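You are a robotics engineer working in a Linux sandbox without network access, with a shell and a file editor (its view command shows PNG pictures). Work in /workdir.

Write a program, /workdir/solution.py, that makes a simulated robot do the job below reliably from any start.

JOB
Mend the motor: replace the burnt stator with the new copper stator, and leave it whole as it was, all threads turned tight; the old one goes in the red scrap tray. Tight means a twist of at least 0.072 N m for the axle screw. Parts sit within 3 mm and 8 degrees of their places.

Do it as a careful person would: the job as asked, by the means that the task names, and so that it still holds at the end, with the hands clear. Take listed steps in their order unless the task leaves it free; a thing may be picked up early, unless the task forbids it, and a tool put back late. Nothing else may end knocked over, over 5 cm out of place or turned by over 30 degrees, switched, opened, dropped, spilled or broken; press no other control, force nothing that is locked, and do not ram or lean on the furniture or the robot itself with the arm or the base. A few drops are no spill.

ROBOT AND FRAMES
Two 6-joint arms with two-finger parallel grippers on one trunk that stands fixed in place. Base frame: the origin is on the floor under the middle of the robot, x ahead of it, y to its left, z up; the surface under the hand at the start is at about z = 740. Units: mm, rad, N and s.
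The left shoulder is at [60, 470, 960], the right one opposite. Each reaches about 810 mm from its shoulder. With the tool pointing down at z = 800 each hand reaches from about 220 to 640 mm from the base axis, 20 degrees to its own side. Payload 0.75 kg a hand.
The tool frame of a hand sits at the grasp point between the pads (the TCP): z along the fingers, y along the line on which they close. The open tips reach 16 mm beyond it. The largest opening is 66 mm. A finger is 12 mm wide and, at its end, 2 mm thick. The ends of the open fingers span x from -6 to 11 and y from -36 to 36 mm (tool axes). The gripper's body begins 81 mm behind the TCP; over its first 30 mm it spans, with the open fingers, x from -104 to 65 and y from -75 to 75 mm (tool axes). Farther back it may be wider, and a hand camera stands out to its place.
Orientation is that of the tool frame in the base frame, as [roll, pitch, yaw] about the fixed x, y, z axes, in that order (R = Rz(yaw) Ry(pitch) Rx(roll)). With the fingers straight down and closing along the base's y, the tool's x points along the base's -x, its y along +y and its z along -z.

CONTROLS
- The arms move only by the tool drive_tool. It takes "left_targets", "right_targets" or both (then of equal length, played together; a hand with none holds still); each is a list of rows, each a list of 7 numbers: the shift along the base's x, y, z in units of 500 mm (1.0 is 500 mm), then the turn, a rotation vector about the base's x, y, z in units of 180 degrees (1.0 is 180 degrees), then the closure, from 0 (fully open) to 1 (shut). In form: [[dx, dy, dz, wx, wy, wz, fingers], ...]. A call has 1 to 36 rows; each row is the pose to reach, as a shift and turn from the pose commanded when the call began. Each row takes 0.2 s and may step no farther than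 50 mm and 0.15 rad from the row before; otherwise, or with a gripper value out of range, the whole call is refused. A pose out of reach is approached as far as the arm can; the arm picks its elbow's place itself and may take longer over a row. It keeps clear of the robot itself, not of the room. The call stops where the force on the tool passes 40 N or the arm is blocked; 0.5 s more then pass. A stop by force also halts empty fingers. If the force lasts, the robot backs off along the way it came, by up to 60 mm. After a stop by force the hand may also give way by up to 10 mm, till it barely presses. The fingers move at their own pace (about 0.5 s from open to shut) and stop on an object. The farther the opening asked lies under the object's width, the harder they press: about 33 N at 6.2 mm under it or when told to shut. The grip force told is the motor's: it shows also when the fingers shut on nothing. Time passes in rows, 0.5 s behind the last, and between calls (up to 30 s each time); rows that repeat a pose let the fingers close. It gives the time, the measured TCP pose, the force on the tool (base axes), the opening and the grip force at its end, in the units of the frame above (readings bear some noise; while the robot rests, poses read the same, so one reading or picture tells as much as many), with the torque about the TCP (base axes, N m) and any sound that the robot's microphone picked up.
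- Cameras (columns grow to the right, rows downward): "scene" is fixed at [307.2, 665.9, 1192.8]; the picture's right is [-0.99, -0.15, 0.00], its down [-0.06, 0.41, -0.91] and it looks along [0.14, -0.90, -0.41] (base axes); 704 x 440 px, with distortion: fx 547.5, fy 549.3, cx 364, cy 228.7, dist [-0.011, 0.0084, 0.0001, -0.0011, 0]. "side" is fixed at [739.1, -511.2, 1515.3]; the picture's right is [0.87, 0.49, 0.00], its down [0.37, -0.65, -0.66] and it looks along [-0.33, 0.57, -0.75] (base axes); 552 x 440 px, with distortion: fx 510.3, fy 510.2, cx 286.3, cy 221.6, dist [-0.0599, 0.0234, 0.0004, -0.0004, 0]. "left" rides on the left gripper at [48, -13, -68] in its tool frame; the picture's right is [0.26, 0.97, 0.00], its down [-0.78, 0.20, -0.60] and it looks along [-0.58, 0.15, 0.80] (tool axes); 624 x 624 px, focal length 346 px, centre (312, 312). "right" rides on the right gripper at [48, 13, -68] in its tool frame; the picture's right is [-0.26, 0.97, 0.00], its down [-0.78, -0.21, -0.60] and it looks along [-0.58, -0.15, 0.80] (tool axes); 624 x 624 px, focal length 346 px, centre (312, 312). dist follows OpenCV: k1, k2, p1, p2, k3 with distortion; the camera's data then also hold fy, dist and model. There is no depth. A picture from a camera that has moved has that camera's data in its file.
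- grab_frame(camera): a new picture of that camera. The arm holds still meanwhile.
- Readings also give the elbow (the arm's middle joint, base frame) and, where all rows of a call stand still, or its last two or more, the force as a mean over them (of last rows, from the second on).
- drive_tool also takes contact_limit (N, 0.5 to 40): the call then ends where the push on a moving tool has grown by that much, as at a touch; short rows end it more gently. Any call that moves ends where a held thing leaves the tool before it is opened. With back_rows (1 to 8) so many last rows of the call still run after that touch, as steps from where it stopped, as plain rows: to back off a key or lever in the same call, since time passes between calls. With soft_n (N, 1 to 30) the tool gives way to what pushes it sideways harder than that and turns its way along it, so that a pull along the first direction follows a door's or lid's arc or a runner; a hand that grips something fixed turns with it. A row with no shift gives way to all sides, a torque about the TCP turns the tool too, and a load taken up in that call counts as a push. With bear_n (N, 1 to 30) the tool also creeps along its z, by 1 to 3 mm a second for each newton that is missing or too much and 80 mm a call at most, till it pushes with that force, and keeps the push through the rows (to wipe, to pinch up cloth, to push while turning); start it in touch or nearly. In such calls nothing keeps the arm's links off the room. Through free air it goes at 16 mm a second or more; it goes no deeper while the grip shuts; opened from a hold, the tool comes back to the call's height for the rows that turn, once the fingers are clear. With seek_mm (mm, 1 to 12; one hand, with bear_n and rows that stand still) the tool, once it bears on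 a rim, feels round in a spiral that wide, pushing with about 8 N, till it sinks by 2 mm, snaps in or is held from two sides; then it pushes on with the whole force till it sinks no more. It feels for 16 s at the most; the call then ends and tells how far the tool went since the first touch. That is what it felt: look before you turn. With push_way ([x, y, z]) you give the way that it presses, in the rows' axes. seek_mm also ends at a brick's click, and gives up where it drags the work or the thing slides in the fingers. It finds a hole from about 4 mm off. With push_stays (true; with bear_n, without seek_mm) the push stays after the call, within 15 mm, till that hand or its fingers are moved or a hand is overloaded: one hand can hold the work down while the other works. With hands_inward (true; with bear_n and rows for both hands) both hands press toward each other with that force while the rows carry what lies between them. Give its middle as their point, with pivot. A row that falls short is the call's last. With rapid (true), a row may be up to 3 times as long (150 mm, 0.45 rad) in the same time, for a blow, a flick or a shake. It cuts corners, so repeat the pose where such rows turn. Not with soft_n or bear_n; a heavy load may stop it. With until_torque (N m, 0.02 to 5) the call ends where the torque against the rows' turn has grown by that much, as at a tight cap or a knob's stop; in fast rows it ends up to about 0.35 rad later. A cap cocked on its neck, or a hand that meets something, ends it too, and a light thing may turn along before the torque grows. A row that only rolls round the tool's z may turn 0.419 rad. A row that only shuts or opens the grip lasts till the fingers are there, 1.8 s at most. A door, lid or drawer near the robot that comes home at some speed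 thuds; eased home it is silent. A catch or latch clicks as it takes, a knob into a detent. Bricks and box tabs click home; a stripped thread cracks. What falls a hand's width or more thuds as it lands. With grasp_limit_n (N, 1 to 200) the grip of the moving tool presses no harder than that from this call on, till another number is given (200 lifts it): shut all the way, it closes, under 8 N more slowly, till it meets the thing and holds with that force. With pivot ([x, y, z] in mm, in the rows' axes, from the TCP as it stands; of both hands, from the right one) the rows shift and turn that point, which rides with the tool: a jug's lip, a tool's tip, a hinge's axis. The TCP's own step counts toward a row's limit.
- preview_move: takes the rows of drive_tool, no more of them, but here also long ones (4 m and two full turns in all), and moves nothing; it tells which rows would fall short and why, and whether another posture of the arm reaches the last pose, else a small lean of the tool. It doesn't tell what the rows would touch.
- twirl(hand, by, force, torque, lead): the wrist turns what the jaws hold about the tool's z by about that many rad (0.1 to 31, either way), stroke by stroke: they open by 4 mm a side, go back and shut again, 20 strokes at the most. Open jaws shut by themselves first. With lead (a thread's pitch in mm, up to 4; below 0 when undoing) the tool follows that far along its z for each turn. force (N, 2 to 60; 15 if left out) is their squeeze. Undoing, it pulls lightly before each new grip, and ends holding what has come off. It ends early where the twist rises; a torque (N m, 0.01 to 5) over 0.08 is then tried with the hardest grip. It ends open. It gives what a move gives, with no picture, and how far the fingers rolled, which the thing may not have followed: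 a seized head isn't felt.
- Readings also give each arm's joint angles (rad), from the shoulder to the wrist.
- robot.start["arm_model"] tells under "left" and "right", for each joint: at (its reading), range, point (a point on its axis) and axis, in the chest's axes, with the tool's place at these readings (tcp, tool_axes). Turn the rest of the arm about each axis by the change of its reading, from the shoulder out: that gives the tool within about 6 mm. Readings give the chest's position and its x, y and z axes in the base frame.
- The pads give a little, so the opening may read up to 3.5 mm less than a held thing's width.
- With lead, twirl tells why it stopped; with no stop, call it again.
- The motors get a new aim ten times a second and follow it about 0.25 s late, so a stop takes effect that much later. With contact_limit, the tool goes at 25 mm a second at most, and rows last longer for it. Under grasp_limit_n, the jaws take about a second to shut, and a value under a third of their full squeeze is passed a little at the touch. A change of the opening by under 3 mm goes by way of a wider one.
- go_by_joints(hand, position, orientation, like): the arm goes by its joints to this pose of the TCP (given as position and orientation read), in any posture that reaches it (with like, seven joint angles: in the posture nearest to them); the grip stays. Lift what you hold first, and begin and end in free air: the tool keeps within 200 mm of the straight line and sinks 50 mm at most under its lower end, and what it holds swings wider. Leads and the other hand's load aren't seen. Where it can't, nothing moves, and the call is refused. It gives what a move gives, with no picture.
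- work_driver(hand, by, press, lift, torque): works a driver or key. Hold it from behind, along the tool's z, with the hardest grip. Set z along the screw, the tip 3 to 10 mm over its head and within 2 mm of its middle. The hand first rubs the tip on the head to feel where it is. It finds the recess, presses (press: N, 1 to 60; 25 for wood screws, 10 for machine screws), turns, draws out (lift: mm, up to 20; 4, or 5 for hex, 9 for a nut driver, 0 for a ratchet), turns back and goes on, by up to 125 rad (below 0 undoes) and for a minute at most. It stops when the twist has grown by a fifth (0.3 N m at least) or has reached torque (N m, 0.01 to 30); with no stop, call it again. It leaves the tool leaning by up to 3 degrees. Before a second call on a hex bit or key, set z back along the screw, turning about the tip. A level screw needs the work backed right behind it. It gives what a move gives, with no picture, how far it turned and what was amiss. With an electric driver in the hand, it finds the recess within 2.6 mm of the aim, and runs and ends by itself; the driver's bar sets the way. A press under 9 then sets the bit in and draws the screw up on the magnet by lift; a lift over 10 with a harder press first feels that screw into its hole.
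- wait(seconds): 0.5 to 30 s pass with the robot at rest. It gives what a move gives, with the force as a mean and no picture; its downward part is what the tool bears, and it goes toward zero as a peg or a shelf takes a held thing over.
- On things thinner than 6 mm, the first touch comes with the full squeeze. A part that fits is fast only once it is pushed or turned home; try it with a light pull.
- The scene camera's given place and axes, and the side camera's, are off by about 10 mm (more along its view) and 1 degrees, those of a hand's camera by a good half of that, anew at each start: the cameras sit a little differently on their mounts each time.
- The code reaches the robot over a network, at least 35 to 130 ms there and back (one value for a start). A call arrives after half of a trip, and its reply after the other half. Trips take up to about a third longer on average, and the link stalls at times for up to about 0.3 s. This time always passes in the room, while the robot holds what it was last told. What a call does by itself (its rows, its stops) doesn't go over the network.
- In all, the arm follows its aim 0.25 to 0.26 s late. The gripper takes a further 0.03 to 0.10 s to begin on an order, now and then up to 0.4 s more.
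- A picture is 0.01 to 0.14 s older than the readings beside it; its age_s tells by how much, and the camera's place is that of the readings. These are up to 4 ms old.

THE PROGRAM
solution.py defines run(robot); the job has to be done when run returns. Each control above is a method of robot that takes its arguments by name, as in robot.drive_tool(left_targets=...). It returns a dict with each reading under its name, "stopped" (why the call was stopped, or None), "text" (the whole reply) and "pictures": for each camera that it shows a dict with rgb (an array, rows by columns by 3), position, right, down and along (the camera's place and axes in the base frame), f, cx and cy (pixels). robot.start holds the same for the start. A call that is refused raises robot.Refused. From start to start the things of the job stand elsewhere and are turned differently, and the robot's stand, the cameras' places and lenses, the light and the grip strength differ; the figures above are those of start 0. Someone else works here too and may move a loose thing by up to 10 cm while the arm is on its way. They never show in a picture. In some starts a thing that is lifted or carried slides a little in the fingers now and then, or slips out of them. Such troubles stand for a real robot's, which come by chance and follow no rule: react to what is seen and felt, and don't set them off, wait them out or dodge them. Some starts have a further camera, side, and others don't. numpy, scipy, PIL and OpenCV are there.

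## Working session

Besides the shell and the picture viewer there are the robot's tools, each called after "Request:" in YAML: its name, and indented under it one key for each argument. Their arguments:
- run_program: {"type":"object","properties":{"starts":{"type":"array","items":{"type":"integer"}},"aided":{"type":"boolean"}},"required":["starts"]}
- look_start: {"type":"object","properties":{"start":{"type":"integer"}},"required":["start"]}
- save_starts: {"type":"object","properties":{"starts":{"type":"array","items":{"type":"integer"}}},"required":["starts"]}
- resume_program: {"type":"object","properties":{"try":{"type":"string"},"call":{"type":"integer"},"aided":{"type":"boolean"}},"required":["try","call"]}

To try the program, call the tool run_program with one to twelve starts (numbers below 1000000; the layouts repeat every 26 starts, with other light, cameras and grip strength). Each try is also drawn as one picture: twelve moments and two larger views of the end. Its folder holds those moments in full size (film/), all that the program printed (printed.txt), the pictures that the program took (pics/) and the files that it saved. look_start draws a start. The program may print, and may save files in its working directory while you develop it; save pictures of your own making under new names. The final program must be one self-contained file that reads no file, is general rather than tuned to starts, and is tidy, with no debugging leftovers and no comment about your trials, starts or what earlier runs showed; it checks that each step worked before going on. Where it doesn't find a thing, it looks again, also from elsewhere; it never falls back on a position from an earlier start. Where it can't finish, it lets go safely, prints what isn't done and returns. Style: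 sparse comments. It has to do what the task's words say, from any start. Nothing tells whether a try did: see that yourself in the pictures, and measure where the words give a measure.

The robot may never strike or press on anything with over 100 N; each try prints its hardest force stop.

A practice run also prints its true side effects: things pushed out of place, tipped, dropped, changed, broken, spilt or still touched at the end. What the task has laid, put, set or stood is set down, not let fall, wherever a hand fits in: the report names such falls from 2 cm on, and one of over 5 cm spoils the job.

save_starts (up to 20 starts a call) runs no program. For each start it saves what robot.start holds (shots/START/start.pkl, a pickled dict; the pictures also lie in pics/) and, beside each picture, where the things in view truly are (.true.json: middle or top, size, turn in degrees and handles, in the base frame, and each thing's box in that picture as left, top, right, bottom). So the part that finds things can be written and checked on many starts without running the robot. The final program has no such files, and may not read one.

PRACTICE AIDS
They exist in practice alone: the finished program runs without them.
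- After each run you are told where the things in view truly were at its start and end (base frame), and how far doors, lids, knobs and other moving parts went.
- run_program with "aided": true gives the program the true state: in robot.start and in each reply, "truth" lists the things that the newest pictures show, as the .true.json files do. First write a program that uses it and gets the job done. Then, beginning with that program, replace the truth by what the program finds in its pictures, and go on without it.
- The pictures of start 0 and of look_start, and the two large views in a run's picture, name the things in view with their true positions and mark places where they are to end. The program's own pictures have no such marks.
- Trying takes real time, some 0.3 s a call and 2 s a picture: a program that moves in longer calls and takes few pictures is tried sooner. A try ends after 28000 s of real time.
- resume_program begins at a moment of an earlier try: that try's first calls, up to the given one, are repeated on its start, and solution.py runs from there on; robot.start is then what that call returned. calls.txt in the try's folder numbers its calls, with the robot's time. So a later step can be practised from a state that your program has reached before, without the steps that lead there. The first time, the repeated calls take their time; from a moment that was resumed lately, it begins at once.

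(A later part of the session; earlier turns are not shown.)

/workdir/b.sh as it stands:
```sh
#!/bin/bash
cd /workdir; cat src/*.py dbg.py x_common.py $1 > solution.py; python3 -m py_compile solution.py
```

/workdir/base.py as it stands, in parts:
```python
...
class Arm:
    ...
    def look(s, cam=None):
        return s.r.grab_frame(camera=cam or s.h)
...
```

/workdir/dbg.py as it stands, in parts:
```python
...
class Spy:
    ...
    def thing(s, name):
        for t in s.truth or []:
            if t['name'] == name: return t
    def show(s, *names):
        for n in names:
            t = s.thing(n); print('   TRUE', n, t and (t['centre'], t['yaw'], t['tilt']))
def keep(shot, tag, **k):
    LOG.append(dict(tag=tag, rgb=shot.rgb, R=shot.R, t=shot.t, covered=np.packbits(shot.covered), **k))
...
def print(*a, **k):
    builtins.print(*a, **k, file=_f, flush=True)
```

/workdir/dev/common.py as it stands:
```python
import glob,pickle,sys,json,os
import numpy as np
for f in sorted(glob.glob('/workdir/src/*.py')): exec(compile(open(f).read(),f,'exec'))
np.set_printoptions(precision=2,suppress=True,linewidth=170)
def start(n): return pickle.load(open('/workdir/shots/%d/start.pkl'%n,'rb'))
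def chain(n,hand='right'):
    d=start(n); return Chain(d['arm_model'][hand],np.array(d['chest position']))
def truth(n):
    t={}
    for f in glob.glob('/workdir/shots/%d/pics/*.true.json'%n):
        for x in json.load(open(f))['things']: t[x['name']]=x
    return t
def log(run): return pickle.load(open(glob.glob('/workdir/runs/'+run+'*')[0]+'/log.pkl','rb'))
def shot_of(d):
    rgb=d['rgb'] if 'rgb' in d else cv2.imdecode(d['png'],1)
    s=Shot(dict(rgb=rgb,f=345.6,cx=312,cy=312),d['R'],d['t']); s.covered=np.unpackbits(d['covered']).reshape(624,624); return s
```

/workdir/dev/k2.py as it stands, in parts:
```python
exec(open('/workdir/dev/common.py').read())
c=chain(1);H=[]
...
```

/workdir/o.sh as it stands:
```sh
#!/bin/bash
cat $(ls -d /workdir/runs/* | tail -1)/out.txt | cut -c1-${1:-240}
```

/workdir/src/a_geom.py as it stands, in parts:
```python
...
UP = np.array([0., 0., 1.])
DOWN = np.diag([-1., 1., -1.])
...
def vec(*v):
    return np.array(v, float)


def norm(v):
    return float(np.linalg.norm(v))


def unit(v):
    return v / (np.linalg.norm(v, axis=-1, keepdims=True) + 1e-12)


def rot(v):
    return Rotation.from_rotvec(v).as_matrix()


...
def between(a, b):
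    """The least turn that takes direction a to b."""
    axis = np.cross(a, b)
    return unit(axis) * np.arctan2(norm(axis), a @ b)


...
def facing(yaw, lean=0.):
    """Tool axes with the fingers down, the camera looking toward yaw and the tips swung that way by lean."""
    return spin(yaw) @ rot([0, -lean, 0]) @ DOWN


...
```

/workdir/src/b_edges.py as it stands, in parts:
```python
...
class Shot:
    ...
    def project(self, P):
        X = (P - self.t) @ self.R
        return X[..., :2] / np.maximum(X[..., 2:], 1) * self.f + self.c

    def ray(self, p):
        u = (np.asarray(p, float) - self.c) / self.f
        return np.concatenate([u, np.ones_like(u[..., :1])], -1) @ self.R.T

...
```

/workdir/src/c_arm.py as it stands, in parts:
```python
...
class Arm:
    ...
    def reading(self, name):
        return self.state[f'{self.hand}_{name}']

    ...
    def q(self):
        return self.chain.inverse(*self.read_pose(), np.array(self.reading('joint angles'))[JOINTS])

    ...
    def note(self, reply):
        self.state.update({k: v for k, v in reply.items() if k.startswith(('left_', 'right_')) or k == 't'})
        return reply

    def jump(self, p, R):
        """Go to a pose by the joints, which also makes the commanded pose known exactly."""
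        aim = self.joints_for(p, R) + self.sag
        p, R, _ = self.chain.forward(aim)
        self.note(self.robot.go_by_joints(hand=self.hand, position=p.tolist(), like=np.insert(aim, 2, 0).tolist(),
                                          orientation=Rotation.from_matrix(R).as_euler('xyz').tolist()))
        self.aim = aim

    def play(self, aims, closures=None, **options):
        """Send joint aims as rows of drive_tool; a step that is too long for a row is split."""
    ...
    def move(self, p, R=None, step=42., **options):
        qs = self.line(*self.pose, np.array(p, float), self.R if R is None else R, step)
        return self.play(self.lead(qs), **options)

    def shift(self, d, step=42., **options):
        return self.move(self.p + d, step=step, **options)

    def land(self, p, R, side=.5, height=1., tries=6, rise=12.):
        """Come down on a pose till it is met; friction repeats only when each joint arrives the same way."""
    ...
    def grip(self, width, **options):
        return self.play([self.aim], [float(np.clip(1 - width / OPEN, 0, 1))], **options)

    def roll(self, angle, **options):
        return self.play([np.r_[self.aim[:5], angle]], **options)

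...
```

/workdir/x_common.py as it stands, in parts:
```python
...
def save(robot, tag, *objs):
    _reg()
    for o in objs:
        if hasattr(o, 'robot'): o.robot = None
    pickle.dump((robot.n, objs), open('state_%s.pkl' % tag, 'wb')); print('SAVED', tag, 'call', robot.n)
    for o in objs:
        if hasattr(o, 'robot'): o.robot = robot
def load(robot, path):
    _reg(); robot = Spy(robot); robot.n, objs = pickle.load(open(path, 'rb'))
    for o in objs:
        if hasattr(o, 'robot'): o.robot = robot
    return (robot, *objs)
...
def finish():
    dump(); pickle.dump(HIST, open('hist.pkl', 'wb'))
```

```bash
cd /workdir && ./o.sh 300
```

```text
   land True 3 miss [-0.02 -0.4  -0.2 ] [-0.21 -0.05 -0.02] sag [  0. -21.  -7.   1.   2.  -1.] 4.8s
snap s0 [465.0, -150.0, 816.0] 8.0 0
0 w 8.0 11.7 miss [-0.22 -0.32 -0.13] 126.1
     T [0.04 1.42] [-0.01  4.73] miss [ 0.18 -1.23  0.28]
snap s1 [465.0, -150.0, 815.0] 41.0 0
1 w 8.3 12.4 miss [-0.22 -0.52  0.58] 139.8
     T [0.05 4.1 ] [0.04 9.05] miss [ 0.67 -0.84  0.17]
snap s2 [465.0, -150.0, 814.0] 73.0 0
2 w 8.2 12.7 miss [-0.11 -0.42  0.78] 153.6
     T [0.03 6.11] [-0.03  2.42] miss [ 0.58 -1.22  0.4 ]
snap s3 [465.0, -150.0, 813.0] 102.0 0
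3 w 8.2 12.1 miss [ 0.18 -0.42  0.48] 167.4
     T [0.05 6.15] [0.02 5.64] miss [ 0.57 -0.93  0.29]
snap s4 [465.0, -150.0, 813.0] 132.0 0
4 w 8.4 12.5 miss [ 0.28 -0.12  0.68] 181.1
     T [0.03 3.2 ] [-0.01  1.74] miss [ 0.78 -0.51  0.6 ]
snap s5 [465.0, -150.0, 812.0] 170.0 0
5 w 8.0 14.3 miss [ 0.37 -0.33  0.18] 194.9
     T [0.06 5.11] [0.01 0.64] miss [ 0.68 -0.92 -0.11]
snap s6 [465.0, -150.0, 811.0] -152.0 0
6 w 8.0 17.0 miss [-0.02 -0.62  0.18] 208.6
     T [0.03 3.74] [0.03 3.95] miss [ 1.27 -0.33  0.29]
snap s7 [465.0, -150.0, 811.0] -10.0 0
7 w 7.4 14.9 miss [-0.32 -0.83 -0.13] 222.4
  #147 drive_tool {} stopped in row 7 (right hand): the held thing left the tool; the commanded pose is now the measured one ['stopped in row 7 (right hand): the held thing left the tool; the commanded pose is now the measured one']
     T [-0.06  0.37] [ 0.03 10.4 ] miss [2.27 1.   1.94]
snap s8 [465.0, -150.0, 811.0] -34.0 0
8 w 8.1 13.2 miss [ 0.18 -0.42  1.49] 236.7
  #156 drive_tool {} stopped in row 4 (right hand): the held thing left the tool; the commanded pose is now the measured one ['stopped in row 4 (right hand): the held thing left the tool; the commanded pose is now the measured one']
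     T [ 0.04 -0.02] [0.03 3.02] miss [-0.61  1.46  2.64]
snap seated [465.0, -150.0, 811.0] -35.0 0
SAVED seated call 162
force 8 w 0.0 19.1 miss [0.18 0.57 2.17]
      0.03 [0.03 7.3 ]
      0.06 [0.04 4.46]
      0.1 [0.05 6.4 ]
      0.15 [-0.01  0.69]
      0.2 [0.08 3.66]
      0.3 [0.07 6.53]
      0.5 [-0.01  4.6 ]
      0.8 [0.06 2.61]
snap f8 [465.0, -150.0, 811.0] -35.0 0
force 12 w 0.0 20.7 miss [ 1.27 -0.35  1.89]
      0.03 [0.   2.66]
      0.06 [0.02 2.14]
      0.1 [0.08 5.21]
      0.15 [0.06 4.44]
      0.2 [0.   1.43]
      0.3 [0.05 7.4 ]
      0.5 [0.04 0.13]
      0.8 [-0.01  4.79]
snap f12 [465.0, -150.0, 811.0] -35.0 0
force 18 w 1.2 0.1 miss [ 1.47 -0.34  2.2 ]
      0.03 [0.05 3.9 ]
      0.06 [0.03 1.33]
      0.1 [0.04 5.4 ]
      0.15 [0.06 7.89]
      0.2 [0.09 9.19]
      0.3 [0.05 3.55]
      0.5 [0.03 4.41]
      0.8 [-0.05  0.39]
snap f18 [465.0, -150.0, 811.0] -35.0 0
force 25 w 0.0 0.0 miss [ 0.57 -0.02  1.9 ]
      0.03 [0.02 6.18]
      0.06 [ 0.02 -1.33]
      0.1 [0.05 7.32]
      0.15 [0.03 4.74]
      0.2 [0.04 7.65]
      0.3 [0.06 3.7 ]
      0.5 [-0.01  1.92]
      0.8 [0.03 5.46]
snap f25 [465.0, -150.0, 811.0] -34.0 0
force 200 w 7.4 32.5 miss [ 0.67 -0.23  1.38]
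      0.03 [0.03 9.67]
      0.06 [0.   4.83]
  #250 drive_tool {} stopped in row 3 (right hand): the held thing left the tool; the commanded pose is now the measured one ['stopped in row 3 (right hand): the held thing left the tool; the commanded pose is now the measured one']
      0.1 [-0.04 -0.72]
      0.15 [0.   6.83]
      0.2 [ 0.04 -2.47]
      0.3 [0.   4.97]
      0.5 [0.03 4.5 ]
      0.8 [0.01 2.22]
snap f200 [465.0, -150.0, 811.0] -36.0 0
```

```bash
cd /workdir && cat > e14.py <<'E'
def run(robot):
    try: main(robot)
    finally: finish()
def main(robot):
    robot, a, l, S, p, R0 = load(robot, '/workdir/runs/017_start1/state_seated.pkl')
    c = S.t + [.4, -.2, -.8]
    def snap(tag):
        s = a.look(); keep(s, tag, p=a.p, Rt=a.R, w=a.width, mt=S.t, mR=S.R, truth=robot.truth); t = robot.thing('axle screw'); print('snap', tag, t['centre'], t['yaw'], t['tilt'])
    def still():
        r = a.note(robot.wait(seconds=2)); return np.array([a.reading('torque')[2], 1000 * (a.aim[5] - a.q[5])])
    a.grip(24, grasp_limit_n=200); a.sag = vec(0, -21, -7, 1, 2, -1) / 1000; a.jump(c + [0, 0, 110], R0)
    p = c + [0, 0, 85] - 3 * R0[:, 0]; a.land(p, R0); snap('a'); a.grip(13)
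    for z in (1, 2, 3, 4, 5):
        a.move(p - [0, 0, z], R0); print('down', z, a.p - p, a.reading('contact_force'))
    snap('b'); print([still() for _ in range(5)])
    a.grip(0); print('w', a.width, a.reading('finger_force'), a.p - p); snap('c'); j0 = a.aim[5]
    for d in np.arange(1, 25) * .07:
        r = a.roll(j0 + d); s = still(); t = robot.thing('axle screw'); print('  %.2f' % d, s, a.p - p, a.width, t['yaw'], robot.thing('brass cup washer')['yaw'])
        if r['stopped']: break
    snap('d'); a.grip(22); snap('e')
E
./b.sh e14.py
```

```text
(no output)
```

Request:
resume_program:
  try: "017_start1"
  call: 162
  aided: true

```text
start 1: the program ran to its end; ended at 354 s after 71 calls; force stops 0; side effects: lm washer is still touched; picture: runs/018_start1/film.png
truly, at the start (base frame, mm): copper stator middle [356.0, -189.0, 749.0], turned 160.0 degrees; ball bearing middle [465.0, -150.0, 798.0], turned -90.0 degrees; rotor bell middle [465.0, -150.0, 792.0], turned -90.0 degrees; brass cup washer middle [465.0, -150.0, 812.0], turned -90.0 degrees; axle screw middle [465.0, -150.0, 811.0], turned -90.0 degrees; burnt stator middle [465.0, -150.0, 784.0], turned -90.0 degrees; scrap top [340.0, 75.0, 744.0], turned -105.0 degrees; yellow screwdriver middle [381.0, -322.0, 824.0], turned -113.0 degrees; red scrap tray middle [340.0, 75.0, 756.0], turned -105.0 degrees; screwdriver holder middle [389.0, -303.0, 768.0], turned -113.0 degrees; stator holder middle [480.0, 65.0, 749.0], turned -90.0 degrees; motor leaflet middle [764.0, -214.0, 873.0], turned -79.0 degrees
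truly, at the end (base frame, mm): copper stator middle [356.0, -189.0, 749.0], turned 160.0 degrees; ball bearing middle [465.0, -150.0, 798.0], turned -90.0 degrees; rotor bell middle [465.0, -150.0, 792.0], turned -90.0 degrees; brass cup washer middle [465.0, -150.0, 812.0], turned -95.0 degrees; axle screw middle [465.0, -150.0, 811.0], turned -61.0 degrees; burnt stator middle [465.0, -150.0, 784.0], turned -90.0 degrees; scrap top [340.0, 75.0, 744.0], turned -105.0 degrees; yellow screwdriver middle [381.0, -322.0, 824.0], turned -113.0 degrees; screwdriver holder middle [389.0, -303.0, 768.0], turned -113.0 degrees; stator holder middle [480.0, 65.0, 749.0], turned -90.0 degrees; red scrap tray middle [340.0, 75.0, 756.0], turned -105.0 degrees; motor leaflet middle [764.0, -214.0, 873.0], turned -79.0 degrees
```

```bash
cd /workdir && ./o.sh 300; python3 dev/sheet.py - 4 3 255,200,375,320 0 1 2 3
```

```text
   land True 3 miss [0.24 0.33 0.48] [-0.07  0.07 -0.09] sag [  2. -20.  -6.  -2.  -2.   1.] 4.9s
snap a [465.0, -150.0, 811.0] 1.0 0
down 1 [-0.08 -0.26 -1.82] [8.6, 7.2, -2.4]
down 2 [ 0.81  0.66 -2.09] [-4.6, -3.8, 2.1]
down 3 [ 0.32  0.48 -2.08] [-6.4, -5.6, 2.2]
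down 4 [ 0.23  0.37 -1.99] [-0.7, -1.1, 6.5]
down 5 [ 0.22  0.38 -2.08] [-1.6, -1.4, 10.4]
snap b [465.0, -150.0, 811.0] 1.0 0
[array([0.08, 4.07]), array([0.05, 2.1 ]), array([0.04, 1.12]), array([0.05, 1.12]), array([0.07, 1.12])]
w 7.8 32.7 [ 0.62  0.07 -2.08]
snap c [465.0, -150.0, 811.0] 1.0 0
  0.07 [0.06 5.92] [ 0.52  0.17 -2.08] 7.9 -2.0 -91.0
  0.14 [0.09 6.7 ] [ 0.52  0.37 -2.08] 7.9 -6.0 -91.0
  0.21 [0.08 7.78] [ 0.41  0.48 -2.07] 7.9 -10.0 -91.0
  0.28 [0.08 4.71] [ 0.41  0.57 -2.08] 7.8 -14.0 -92.0
  0.35 [0.13 9.42] [ 0.51  0.37 -2.18] 7.8 -17.0 -92.0
  0.42 [0.07 6.95] [ 0.51  0.58 -2.17] 7.8 -21.0 -92.0
  0.49 [0.1  6.88] [ 0.6   0.79 -2.25] 7.8 -24.0 -92.0
  0.56 [ 0.06 -0.  ] [ 0.7   0.88 -2.16] 7.9 -27.0 -93.0
  0.63 [0.04 6.57] [ 0.8   0.99 -2.15] 7.9 -29.0 -93.0
  0.70 [0.06 3.29] [ 0.9   1.09 -2.15] 7.9 -32.0 -93.0
  0.77 [0.02 4.04] [ 1.    1.19 -2.14] 7.9 -35.0 -93.0
  0.84 [0.02 3.88] [ 1.1   1.28 -2.16] 7.9 -38.0 -93.0
  0.91 [0.09 9.7 ] [ 1.1   1.38 -2.16] 7.9 -41.0 -93.0
  0.98 [0.03 7.47] [ 1.21  1.48 -2.16] 7.9 -45.0 -94.0
  1.05 [0.1  4.34] [ 1.31  1.5  -2.15] 7.9 -48.0 -94.0
  1.12 [0.03 1.66] [ 1.41  1.59 -2.15] 7.9 -51.0 -94.0
  1.19 [0.08 8.38] [ 1.5   1.59 -2.14] 7.9 -53.0 -94.0
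  1.26 [0.09 5.33] [ 1.7   1.71 -2.12] 7.8 -56.0 -94.0
  1.33 [0.05 3.89] [ 1.8   1.6  -2.13] 7.8 -57.0 -94.0
  1.40 [0.09 7.08] [ 1.9   1.5  -2.12] 8.0 -58.0 -94.0
  1.47 [0.06 5.68] [ 2.1   1.3  -2.12] 8.0 -59.0 -95.0
  1.54 [0.06 1.45] [ 2.19  1.21 -2.11] 8.0 -60.0 -95.0
  1.61 [0.1  8.56] [ 2.39  0.98 -2.13] 7.6 -61.0 -95.0
  1.68 [0.02 5.89] [ 2.49  0.77 -1.94] 7.5 -61.0 -95.0
snap d [465.0, -150.0, 811.0] -61.0 0
snap e [465.0, -150.0, 811.0] -61.0 0
```

View /workdir/m.png

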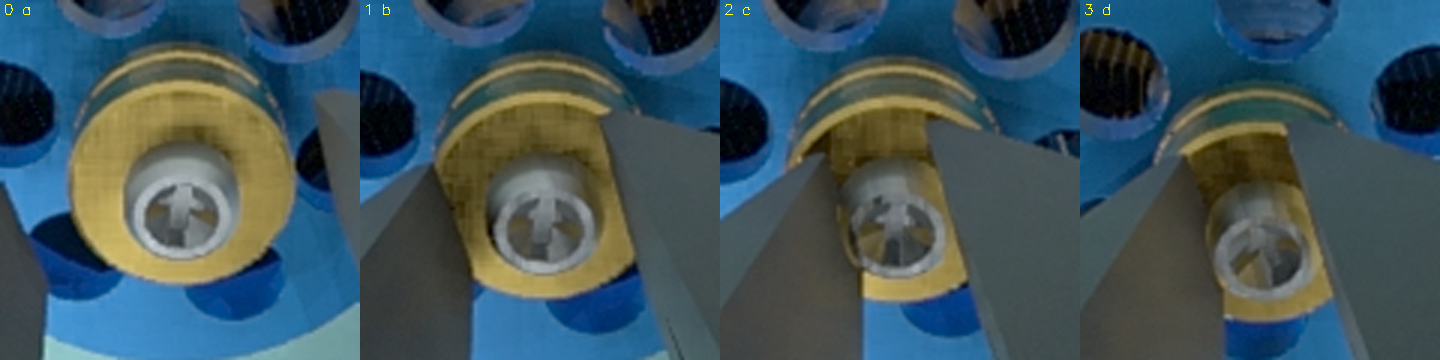

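```bash
cd /workdir && cat > e15.py <<'E'
def run(robot):
    try: main(robot)
    finally: finish()
def main(robot):
    robot, a, l, S, p, R0 = load(robot, '/workdir/runs/017_start1/state_seated.pkl')
    c = S.t + [.4, -.2, -.8]
    def yaw(): return robot.thing('axle screw')['yaw'], robot.thing('brass cup washer')['yaw'], robot.thing('axle screw')['centre'][2]
    def snap(tag):
        s = a.look(); keep(s, tag, p=a.p, Rt=a.R, w=a.width, mt=S.t, mR=S.R, truth=robot.truth)
    a.grip(24, grasp_limit_n=200)
    def seat(R, x):
        a.grip(24); a.sag = vec(0, -21, -7, 1, 2, -1) / 1000; a.jump(c + [0, 0, 108], R)
        p = c + [0, 0, 85] - x * R[:, 0]; a.land(p, R, side=.7); a.grip(14); a.move(p - [0, 0, 3], R); snap('seat'); return p
    R = facing(2.2)
    p = seat(R, 2); print('start', yaw(), a.p - p, a.q[5])
    for T, step in ((.03, .05), (.05, .05), (.07, .05), (.09, .05), (.09, .15), (.12, .15)):
        a.grip(0); j0 = a.q[5]; y0 = yaw()
        r = a.play([a.aim + [0, 0, 0, 0, 0, step * i] for i in range(1, int(.9 / step) + 1)], until_torque=T)
        print('T', T, step, 'rolled %.0f' % np.degrees(a.q[5] - j0), y0, yaw(), a.p - p, a.width, a.reading('torque')[2]); snap('T')
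        p = seat(R, 2)
    for T in (.1, .15):
        r = a.note(robot.twirl(hand='right', by=2, force=33, torque=T, lead=.8)); print('twirl', T, yaw(), a.p - p, r['t']); snap('tw')
        a.closure = 1 - a.width / 66; a.aim = a.q + a.sag; a.shift([0, 0, 15]); p = seat(R, 3)
E
./b.sh e15.py
```

```text
(no output)
```

Request:
resume_program:
  try: "017_start1"
  call: 162
  aided: true

```text
start 1: the program ran to its end; ended at 382 s after 87 calls; force stops 0; side effects: lm washer is still touched; picture: runs/019_start1/film.png
truly, at the start (base frame, mm): copper stator middle [356.0, -189.0, 749.0], turned 160.0 degrees; ball bearing middle [465.0, -150.0, 798.0], turned -90.0 degrees; rotor bell middle [465.0, -150.0, 792.0], turned -90.0 degrees; brass cup washer middle [465.0, -150.0, 812.0], turned -90.0 degrees; axle screw middle [465.0, -150.0, 811.0], turned -90.0 degrees; burnt stator middle [465.0, -150.0, 784.0], turned -90.0 degrees; scrap top [340.0, 75.0, 744.0], turned -105.0 degrees; yellow screwdriver middle [381.0, -322.0, 824.0], turned -113.0 degrees; red scrap tray middle [340.0, 75.0, 756.0], turned -105.0 degrees; screwdriver holder middle [389.0, -303.0, 768.0], turned -113.0 degrees; stator holder middle [480.0, 65.0, 749.0], turned -90.0 degrees; motor leaflet middle [764.0, -214.0, 873.0], turned -79.0 degrees
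truly, at the end (base frame, mm): copper stator middle [356.0, -189.0, 749.0], turned 160.0 degrees; ball bearing middle [465.0, -150.0, 798.0], turned -90.0 degrees; rotor bell middle [465.0, -150.0, 792.0], turned -90.0 degrees; brass cup washer middle [465.0, -150.0, 812.0], turned -92.0 degrees; axle screw middle [465.0, -150.0, 811.0], turned -62.0 degrees; burnt stator middle [465.0, -150.0, 784.0], turned -90.0 degrees; scrap top [340.0, 75.0, 744.0], turned -105.0 degrees; yellow screwdriver middle [381.0, -322.0, 824.0], turned -113.0 degrees; screwdriver holder middle [389.0, -303.0, 768.0], turned -113.0 degrees; stator holder middle [480.0, 65.0, 749.0], turned -90.0 degrees; red scrap tray middle [340.0, 75.0, 756.0], turned -105.0 degrees; motor leaflet middle [764.0, -214.0, 873.0], turned -79.0 degrees
```

```bash
cd /workdir && ./o.sh 420 | grep -v 'land True'
```

```text
start (1.0, -90.0, 811.0) [ 0.79 -0.14 -1.9 ] -1.504944125405131
  #172 drive_tool {'until_torque': 0.03} stopped in row 6 (right hand): the torque grew by the amount asked; the commanded pose is now the measured one ['stopped in row 6 (right hand): the torque grew by the amount asked; the commanded pose is now the measured one']
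T 0.03 0.05 rolled 13 (1.0, -90.0, 811.0) (-12.0, -90.0, 811.0) [ 0.79 -0.3  -1.88] 7.9 -0.01
  #184 drive_tool {'until_torque': 0.05} stopped in row 3 (right hand): the torque grew by the amount asked; the commanded pose is now the measured one ['stopped in row 3 (right hand): the torque grew by the amount asked; the commanded pose is now the measured one']
T 0.05 0.05 rolled 5 (-12.0, -90.0, 811.0) (-17.0, -90.0, 811.0) [ 0.59 -0.8  -2.07] 8.0 -0.09
  #195 drive_tool {'until_torque': 0.07} stopped in row 8 (right hand): the torque grew by the amount asked; the commanded pose is now the measured one ['stopped in row 8 (right hand): the torque grew by the amount asked; the commanded pose is now the measured one']
T 0.07 0.05 rolled 19 (-17.0, -90.0, 811.0) (-32.0, -91.0, 811.0) [ 0.89 -0.67 -1.94] 7.8 -0.05
T 0.09 0.05 rolled 51 (-32.0, -91.0, 811.0) (-55.0, -91.0, 811.0) [ 1.88  1.46 -1.99] 7.7 0.02
T 0.09 0.15 rolled 50 (-55.0, -91.0, 811.0) (-58.0, -92.0, 811.0) [ 2.19  1.84 -2.12] 7.9 0.07
T 0.12 0.15 rolled 51 (-58.0, -92.0, 811.0) (-61.0, -92.0, 811.0) [ 1.69 -0.14 -2.08] 8.2 0.09
  #232 twirl {'hand': 'right', 'by': 2, 'force': 33, 'torque': 0.1, 'lead': 0.8} None ['fingers rolled: 2.007', 'strokes: 2']
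twirl 0.1 (-62.0, -92.0, 811.0) [ 1.59 -2.1  -2.15] 334.7
  #241 twirl {'hand': 'right', 'by': 2, 'force': 33, 'torque': 0.15, 'lead': 0.8} None ['fingers rolled: 2.007', 'strokes: 4']
twirl 0.15 (-62.0, -92.0, 811.0) [ 0.55 -3.52 -1.73] 374.5
```

```bash
cd /workdir && cat > e16.py <<'E'
def run(robot):
    try: main(robot)
    finally: finish()
def main(robot):
    robot, a, l, S, p, R0 = load(robot, '/workdir/runs/017_start1/state_seated.pkl')
    c = S.t + [.4, -.2, -.8]; print('c', c, S.R, a.offsets)
    def snap(tag):
        s = a.look(); keep(s, tag, p=a.p, Rt=a.R, w=a.width, mt=S.t, mR=S.R, truth=robot.truth); print('snap', tag, a.p, a.width)
    a.grip(24, grasp_limit_n=200); a.sag = vec(0, -21, -7, 1, 2, -1) / 1000; a.jump(c + [0, 0, 108], R0); a.grip(66)
    a.shift([-20, -20, 90]); a.roll(.6)
    d = c + S.R @ vec(381 - 465, -322 + 150, 0)
    for i, (o, yaw, lean) in enumerate((([0, 0, 200], 0, 0), ([0, 0, 200], np.radians(-23), 0), ([-60, 0, 200], 0, 0), ([-110, 0, 170], 0, .3), ([-140, 0, 110], 0, .6), ([-110, 0, 200], 0, .3), ([0, 60, 200], -1.57, 0), ([0, 110, 170], -1.57, .2))):
        a.move(d + o, facing(yaw, lean)); snap('d%d' % i)
    a.move(d + [0, 0, 200], facing(np.radians(-23)))
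    robot.show('yellow screwdriver', 'screwdriver holder')
    save(robot, 'driver', a, l, S)
E
./b.sh e16.py
```

```text
(no output)
```

Request:
resume_program:
  try: "017_start1"
  call: 162
  aided: true

```text
start 1: the program ran to its end; ended at 269 s after 22 calls; force stops 0; side effects: none; picture: runs/020_start1/film.png
truly, at the start (base frame, mm): copper stator middle [356.0, -189.0, 749.0], turned 160.0 degrees; ball bearing middle [465.0, -150.0, 798.0], turned -90.0 degrees; rotor bell middle [465.0, -150.0, 792.0], turned -90.0 degrees; brass cup washer middle [465.0, -150.0, 812.0], turned -90.0 degrees; axle screw middle [465.0, -150.0, 811.0], turned -90.0 degrees; burnt stator middle [465.0, -150.0, 784.0], turned -90.0 degrees; scrap top [340.0, 75.0, 744.0], turned -105.0 degrees; yellow screwdriver middle [381.0, -322.0, 824.0], turned -113.0 degrees; red scrap tray middle [340.0, 75.0, 756.0], turned -105.0 degrees; screwdriver holder middle [389.0, -303.0, 768.0], turned -113.0 degrees; stator holder middle [480.0, 65.0, 749.0], turned -90.0 degrees; motor leaflet middle [764.0, -214.0, 873.0], turned -79.0 degrees
truly, at the end (base frame, mm): copper stator middle [356.0, -189.0, 749.0], turned 160.0 degrees; rotor bell middle [465.0, -150.0, 792.0], turned -90.0 degrees; brass cup washer middle [465.0, -150.0, 812.0], turned -90.0 degrees; axle screw middle [465.0, -150.0, 811.0], turned 1.0 degrees; scrap top [340.0, 75.0, 744.0], turned -105.0 degrees; yellow screwdriver middle [381.0, -322.0, 824.0], turned -113.0 degrees; screwdriver holder middle [389.0, -303.0, 768.0], turned -113.0 degrees; red scrap tray middle [340.0, 75.0, 756.0], turned -105.0 degrees; stator holder middle [480.0, 65.0, 749.0],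 turned -90.0 degrees; motor leaflet middle [764.0, -214.0, 873.0], turned -79.0 degrees
```

```bash
cd /workdir && ./o.sh 420 | grep -v 'land True';  python3 dev/sheet.py - 3 .8 0,0,624,624 1 2 3 4 6 7
```

```text
c [ 473.68 -155.15  748.71] [[ 1.  0.  0.]
 [-0.  1.  0.]
 [ 0.  0.  1.]] [-0.    0.   -0.   -0.03 -0.03 -0.04]
snap d0 [ 389.58 -326.76  953.91] 66.2
snap d1 [ 389.08 -327.36  949.77] 66.2
snap d2 [ 329.12 -326.    953.58] 66.2
snap d3 [ 279.21 -326.03  924.79] 66.2
snap d4 [ 249.56 -326.28  860.43] 66.2
snap d5 [ 278.23 -327.51  949.54] 66.2
snap d6 [ 387.24 -267.84  949.31] 66.2
snap d7 [ 386.98 -216.16  920.07] 66.2
   TRUE yellow screwdriver ([381.0, -322.0, 824.0], -113.0, 2)
   TRUE screwdriver holder ([389.0, -303.0, 768.0], -113.0, 0)
SAVED driver call 184
```

View /workdir/m.png

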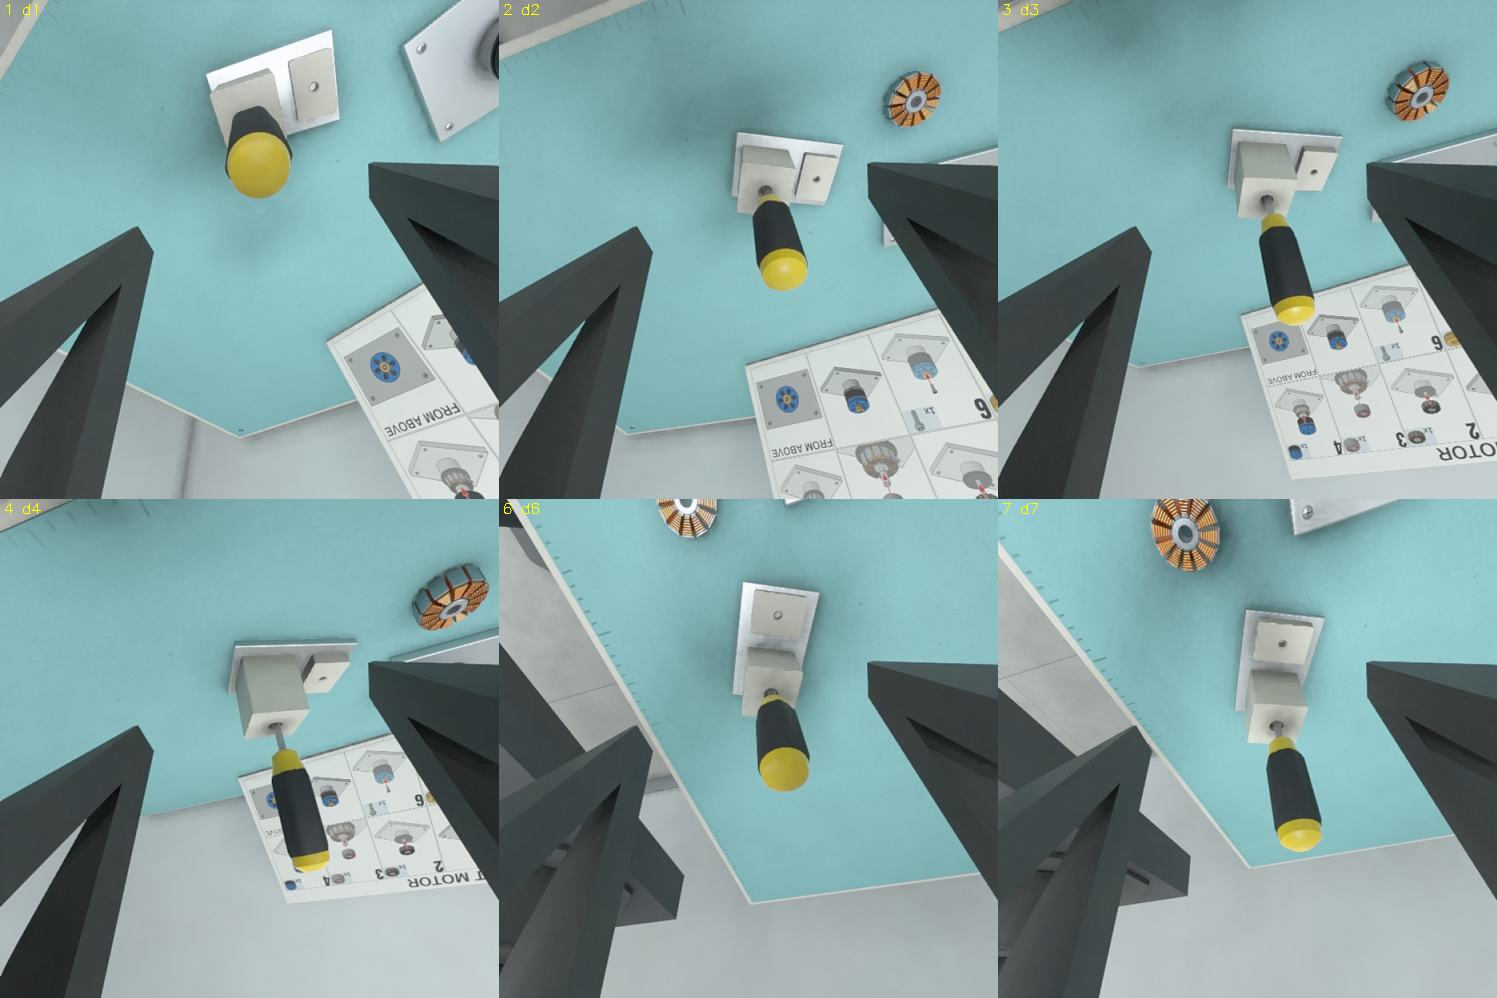

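```bash
cd /workdir && cat > dev/d1.py <<'E'
exec(open('/workdir/dev/common.py').read())
L=log('020')
# triangulate yellow blobs
def blobs(s):
    hsv=cv2.cvtColor(s.rgb,cv2.COLOR_RGB2HSV); m=((hsv[...,0]>20)&(hsv[...,0]<35)&(hsv[...,1]>110)&(hsv[...,2]>60)).astype(np.uint8)
    n,lab,st,ce=cv2.connectedComponentsWithStats(m); o=np.argsort(-st[1:,4])[:2]+1; return [(ce[i],st[i,4]) for i in o]
def tri(rays):
    A=sum(np.eye(3)-np.outer(d,d) for t,d in rays);b=sum((np.eye(3)-np.outer(d,d))@t for t,d in rays);x=np.linalg.solve(A,b);return x,[round(norm(np.cross(x-t,d)),1) for t,d in rays]
S=[shot_of(d) for d in L];B=[blobs(s) for s in S]
for b in B: print(b)
top,e=tri([(s.t,unit(s.ray(b[0][0]))) for s,b in zip(S,B)]);print(top,e)
col,e=tri([(S[i].t,unit(S[i].ray(B[i][1][0]))) for i in (3,4,5,7)]);print(col,e)
ax=unit(top-col);print(ax)
ims=[]
for i in (4,7,3):
    s=S[i];c=s.project(col+ax*25);x0,y0=int(c[0])-60,int(c[1])-130
    im=cv2.resize((255*(s.rgb[y0:y0+250,x0:x0+120]/255)**.6).astype(np.uint8),None,fx=4,fy=4,interpolation=cv2.INTER_CUBIC)
    for z in range(790,905,10):
        P=col+ax*(z-col[2])/ax[2];side=unit(np.cross(ax,P-s.t))
        for r in (-14,-12,-7,-2.5,0,2.5,7,12,14):
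            u=(s.project(P+r*side)-[x0,y0]+.5)*4-.5;cv2.circle(im,tuple(u.round().astype(int).tolist()),2,(255,0,0),-1)
        cv2.putText(im,str(z),tuple((u+[8,0]).astype(int).tolist()),0,.45,(0,0,255),1)
    ims.append(im)
cv2.imwrite('m.png',np.hstack(ims)[...,::-1])
E
python3 dev/d1.py
```

```text
[(array([320.24, 204.77]), np.int32(4707)), (array([446.78, 485.65]), np.int32(23))]
[(array([323.1 , 205.33]), np.int32(5104)), (array([480.7 , 458.43]), np.int32(46))]
[(array([355.76, 335.92]), np.int32(2447)), (array([337.6 , 247.75]), np.int32(172))]
[(array([370.88, 386.66]), np.int32(1449)), (array([343.91, 276.64]), np.int32(437))]
[(array([389.21, 452.61]), np.int32(831)), (array([357.39, 327.76]), np.int32(813))]
[(array([366.61, 346.82]), np.int32(1329)), (array([343.17, 250.7 ]), np.int32(328))]
[(array([356.31, 337.  ]), np.int32(2677)), (array([340.79, 249.46]), np.int32(165))]
[(array([376.88, 418.47]), np.int32(1756)), (array([352.95, 306.32]), np.int32(402))]
[ 388.94 -323.53  893.9 ] [0.5, 0.6, 0.3, 0.2, 1.8, 0.4, 1.0, 0.9]
[ 387.22 -324.91  821.07] [0.5, 3.6, 1.5, 2.5]
[0.02 0.02 1.  ]
```

View /workdir/m.png

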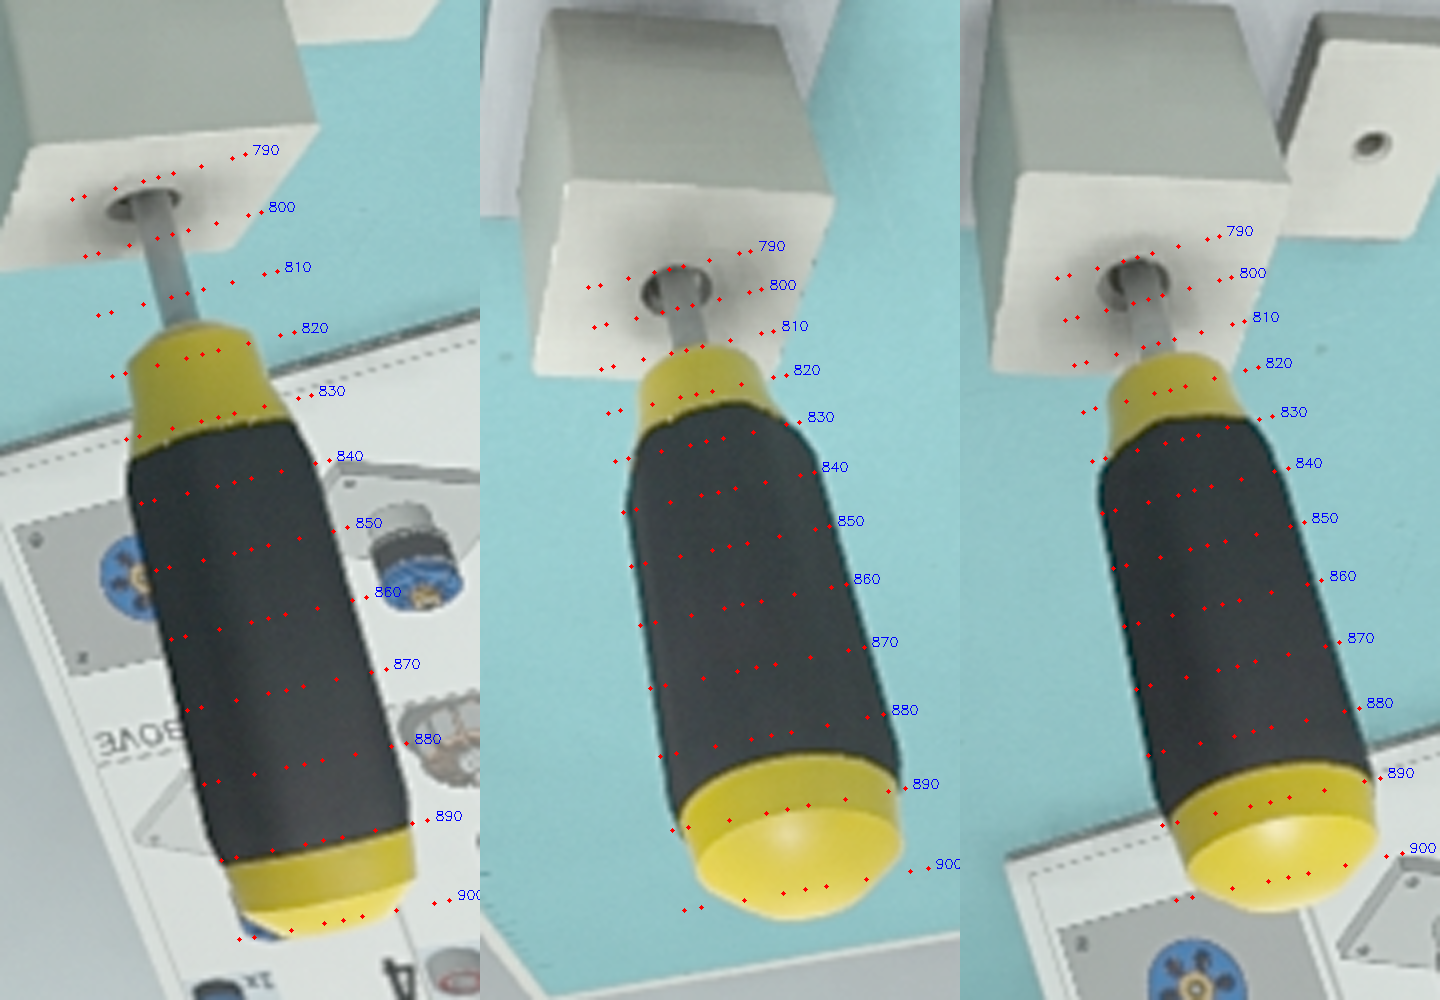

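```bash
cd /workdir && cat > e17.py <<'E'
def run(robot):
    try: main(robot)
    finally: finish()
def main(robot):
    robot, a, l, S = load(robot, '/workdir/runs/020_start1/state_driver.pkl')
    c = S.t + [.4, -.2, -.8]
    def snap(tag):
        s = a.look(); keep(s, tag, p=a.p, Rt=a.R, w=a.width, mt=S.t, mR=S.R, truth=robot.truth); print('snap', tag, a.p, a.width, a.reading('contact_force'))
    top, col = vec(388.94, -323.53, 893.9), vec(387.22, -324.91, 821.07); ax = unit(top - col)
    R = rot(between(UP, ax)) @ facing(np.radians(-23))
    g = col + ax * (838 - col[2])
    a.grip(46); a.land(g + ax * 90, R, side=1.5, height=3); snap('above'); a.move(g + ax * 12, R, step=15); a.land(g, R, side=.8); snap('at')
    a.grip(0); snap('grip'); g1, R1 = a.pose; robot.show('yellow screwdriver')
    a.move(g1 + ax * 35, R1, step=8); a.move(g1 + ax * 95, R1, step=15); snap('up'); robot.show('yellow screwdriver', 'screwdriver holder')
    L = 838 - 744.7
    a.move(c + [-40, -90, 185], DOWN); snap('free')
    a.land(c + [0, 0, 71 + 7 + L], DOWN); snap('over'); robot.show('yellow screwdriver', 'axle screw')
    save(robot, 'over', a, l, S, g1, R1, ax)
E
./b.sh e17.py
```

```text
(no output)
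```

Request:
resume_program:
  try: "020_start1"
  call: 184
  aided: true

```text
start 1: the program ran to its end; ended at 286 s after 17 calls; force stops 0; side effects: lm driver is still touched; picture: runs/021_start1/film.png
truly, at the start (base frame, mm): copper stator middle [356.0, -189.0, 749.0], turned 160.0 degrees; ball bearing middle [465.0, -150.0, 798.0], turned -90.0 degrees; rotor bell middle [465.0, -150.0, 792.0], turned -90.0 degrees; brass cup washer middle [465.0, -150.0, 812.0], turned -90.0 degrees; axle screw middle [465.0, -150.0, 811.0], turned -90.0 degrees; burnt stator middle [465.0, -150.0, 784.0], turned -90.0 degrees; scrap top [340.0, 75.0, 744.0], turned -105.0 degrees; yellow screwdriver middle [381.0, -322.0, 824.0], turned -113.0 degrees; red scrap tray middle [340.0, 75.0, 756.0], turned -105.0 degrees; screwdriver holder middle [389.0, -303.0, 768.0], turned -113.0 degrees; stator holder middle [480.0, 65.0, 749.0], turned -90.0 degrees; motor leaflet middle [764.0, -214.0, 873.0], turned -79.0 degrees
truly, at the end (base frame, mm): copper stator middle [356.0, -189.0, 749.0], turned 160.0 degrees; ball bearing middle [465.0, -150.0, 798.0], turned -90.0 degrees; rotor bell middle [465.0, -150.0, 792.0], turned -90.0 degrees; brass cup washer middle [465.0, -150.0, 812.0], turned -90.0 degrees; axle screw middle [465.0, -150.0, 811.0], turned 1.0 degrees; burnt stator middle [465.0, -150.0, 784.0], turned -90.0 degrees; scrap top [340.0, 75.0, 744.0], turned -105.0 degrees; yellow screwdriver middle [466.0, -151.0, 906.0], turned -90.0 degrees; screwdriver holder middle [389.0, -303.0, 768.0], turned -113.0 degrees; stator holder middle [480.0, 65.0, 749.0], turned -90.0 degrees; red scrap tray middle [340.0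, 75.0, 756.0], turned -105.0 degrees; motor leaflet middle [764.0, -214.0, 873.0], turned -79.0 degrees
```

```bash
cd /workdir && ./o.sh 420 ;  python3 dev/sheet.py - 3 .8 0,0,624,624
```

```text
   land True 1 miss [-0.29 -0.31  1.87] [ 0.23 -0.25 -0.17] sag [  1. -15.  -9.  -1.   3.  -2.] 1.6s
snap above [ 389.45 -323.19  929.82] 46.2 [1.1, 0.9, 3.4]
   land True 2 miss [-0.06 -0.    0.38] [ 0.09  0.08 -0.07] sag [  1. -18.  -4.  -1.  -3.   2.] 3.2s
snap at [ 387.56 -324.59  838.37] 46.2 [0.5, 1.3, 3.8]
snap grip [ 387.86 -325.06  838.1 ] 24.0 [1.6, 0.7, 8.9]
   TRUE yellow screwdriver ([382.0, -321.0, 824.0], -112.0, 3)
snap up [ 389.07 -323.4   933.75] 24.0 [1.3, 1.0, -5.3]
   TRUE yellow screwdriver ([383.0, -320.0, 920.0], -112.0, 2)
   TRUE screwdriver holder ([389.0, -303.0, 768.0], -113.0, 0)
snap free [ 431.06 -245.72  931.75] 24.0 [-7.8, -4.0, -2.0]
   land True 2 miss [-0.26 -0.24 -0.49] [-0.16  0.09  0.15] sag [  0. -19. -10.   2.   2.   3.] 3.7s
snap over [ 473.42 -155.39  919.52] 24.0 [1.5, 0.8, 2.5]
   TRUE yellow screwdriver ([466.0, -150.0, 906.0], -90.0, 1)
   TRUE axle screw ([465.0, -150.0, 811.0], 1.0, 0)
SAVED over call 201
```

View /workdir/m.png

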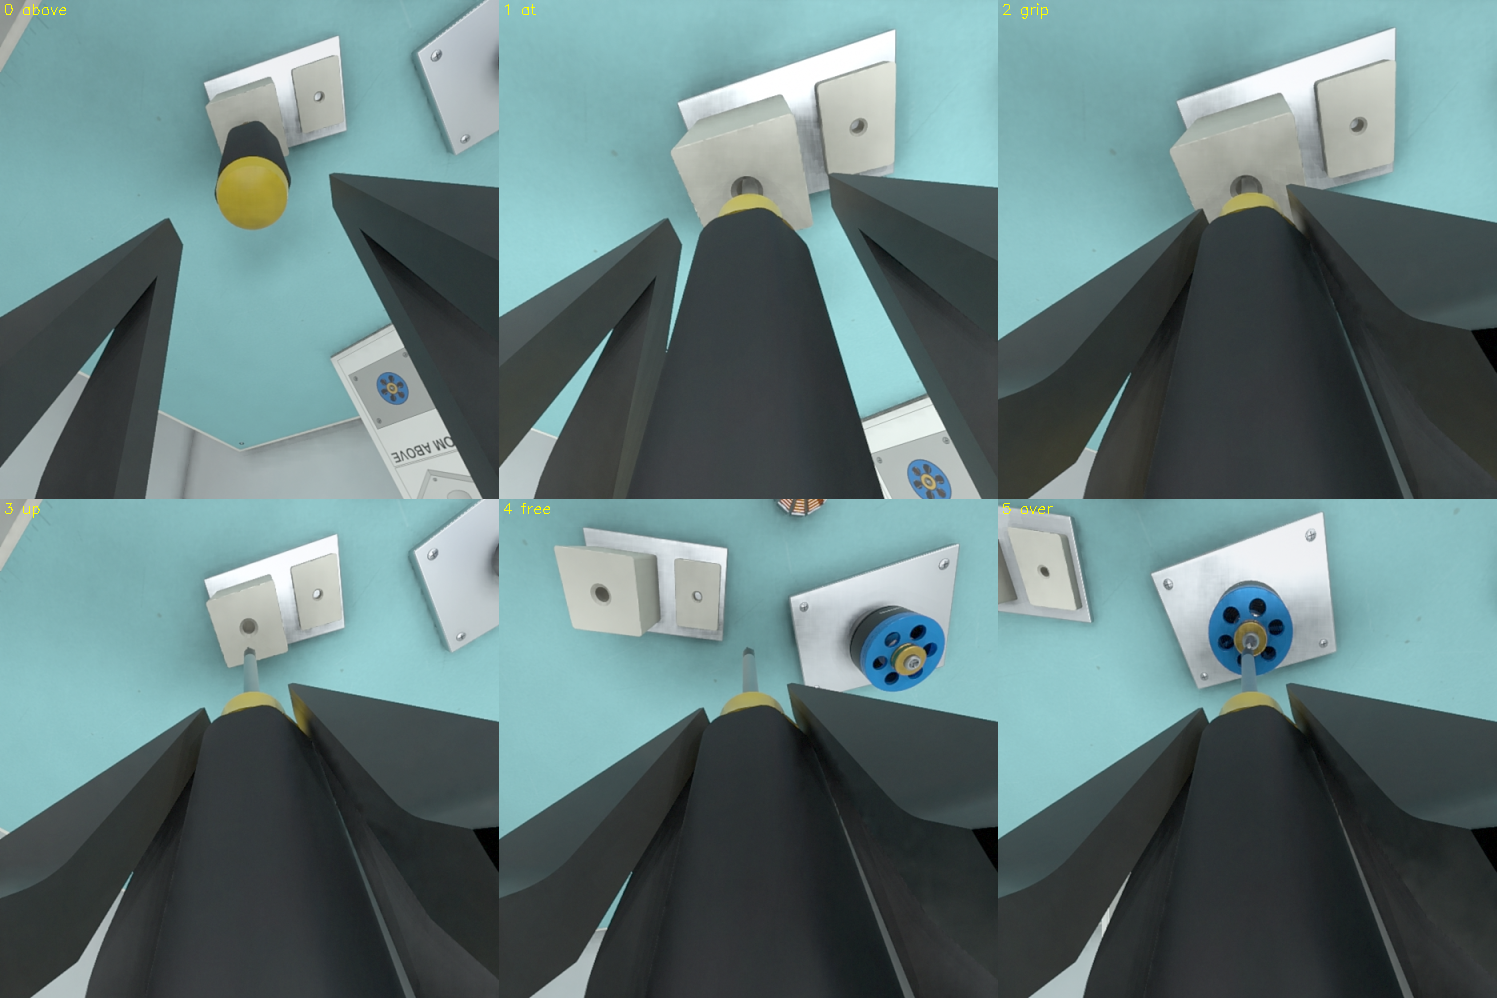

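```bash
cd /workdir && cat > e18.py <<'E'
def run(robot):
    try: main(robot)
    finally: finish()
def main(robot):
    robot, a, l, S, g1, R1, ax = load(robot, '/workdir/runs/021_start1/state_over.pkl')
    c = S.t + [.4, -.2, -.8]; L = 838 - 744.7
    def snap(tag):
        s = a.look(); keep(s, tag, p=a.p, Rt=a.R, w=a.width, mt=S.t, mR=S.R, truth=robot.truth); print('snap', tag, a.p - c, np.degrees(between(a.R[:, 2], -UP)), 'j6 %.2f' % a.q[5], a.width, a.reading('contact_force'), a.reading('torque'))
    for T in (.08, .12, .16, .22, .3, .45):
        t0 = a.state['t']; r = a.note(robot.work_driver(hand='right', by=4, press=10, lift=4, torque=T)); print('T', T, '%.0fs' % (r['t'] - t0), {k: v for k, v in r.items() if not k.startswith(('left', 'right', 'chest', 'text', 'truth', 'pictures'))})
        snap('T%.2f' % T); robot.show('axle screw', 'yellow screwdriver')
        a.aim = a.q + a.sag; a.shift([0, 0, 16], step=6); a.jump(c + [0, 0, 71 + 25 + L], DOWN); a.land(c + [0, 0, 71 + 6 + L], DOWN, side=.8); snap('over')
E
./b.sh e18.py
```

```text
(no output)
```

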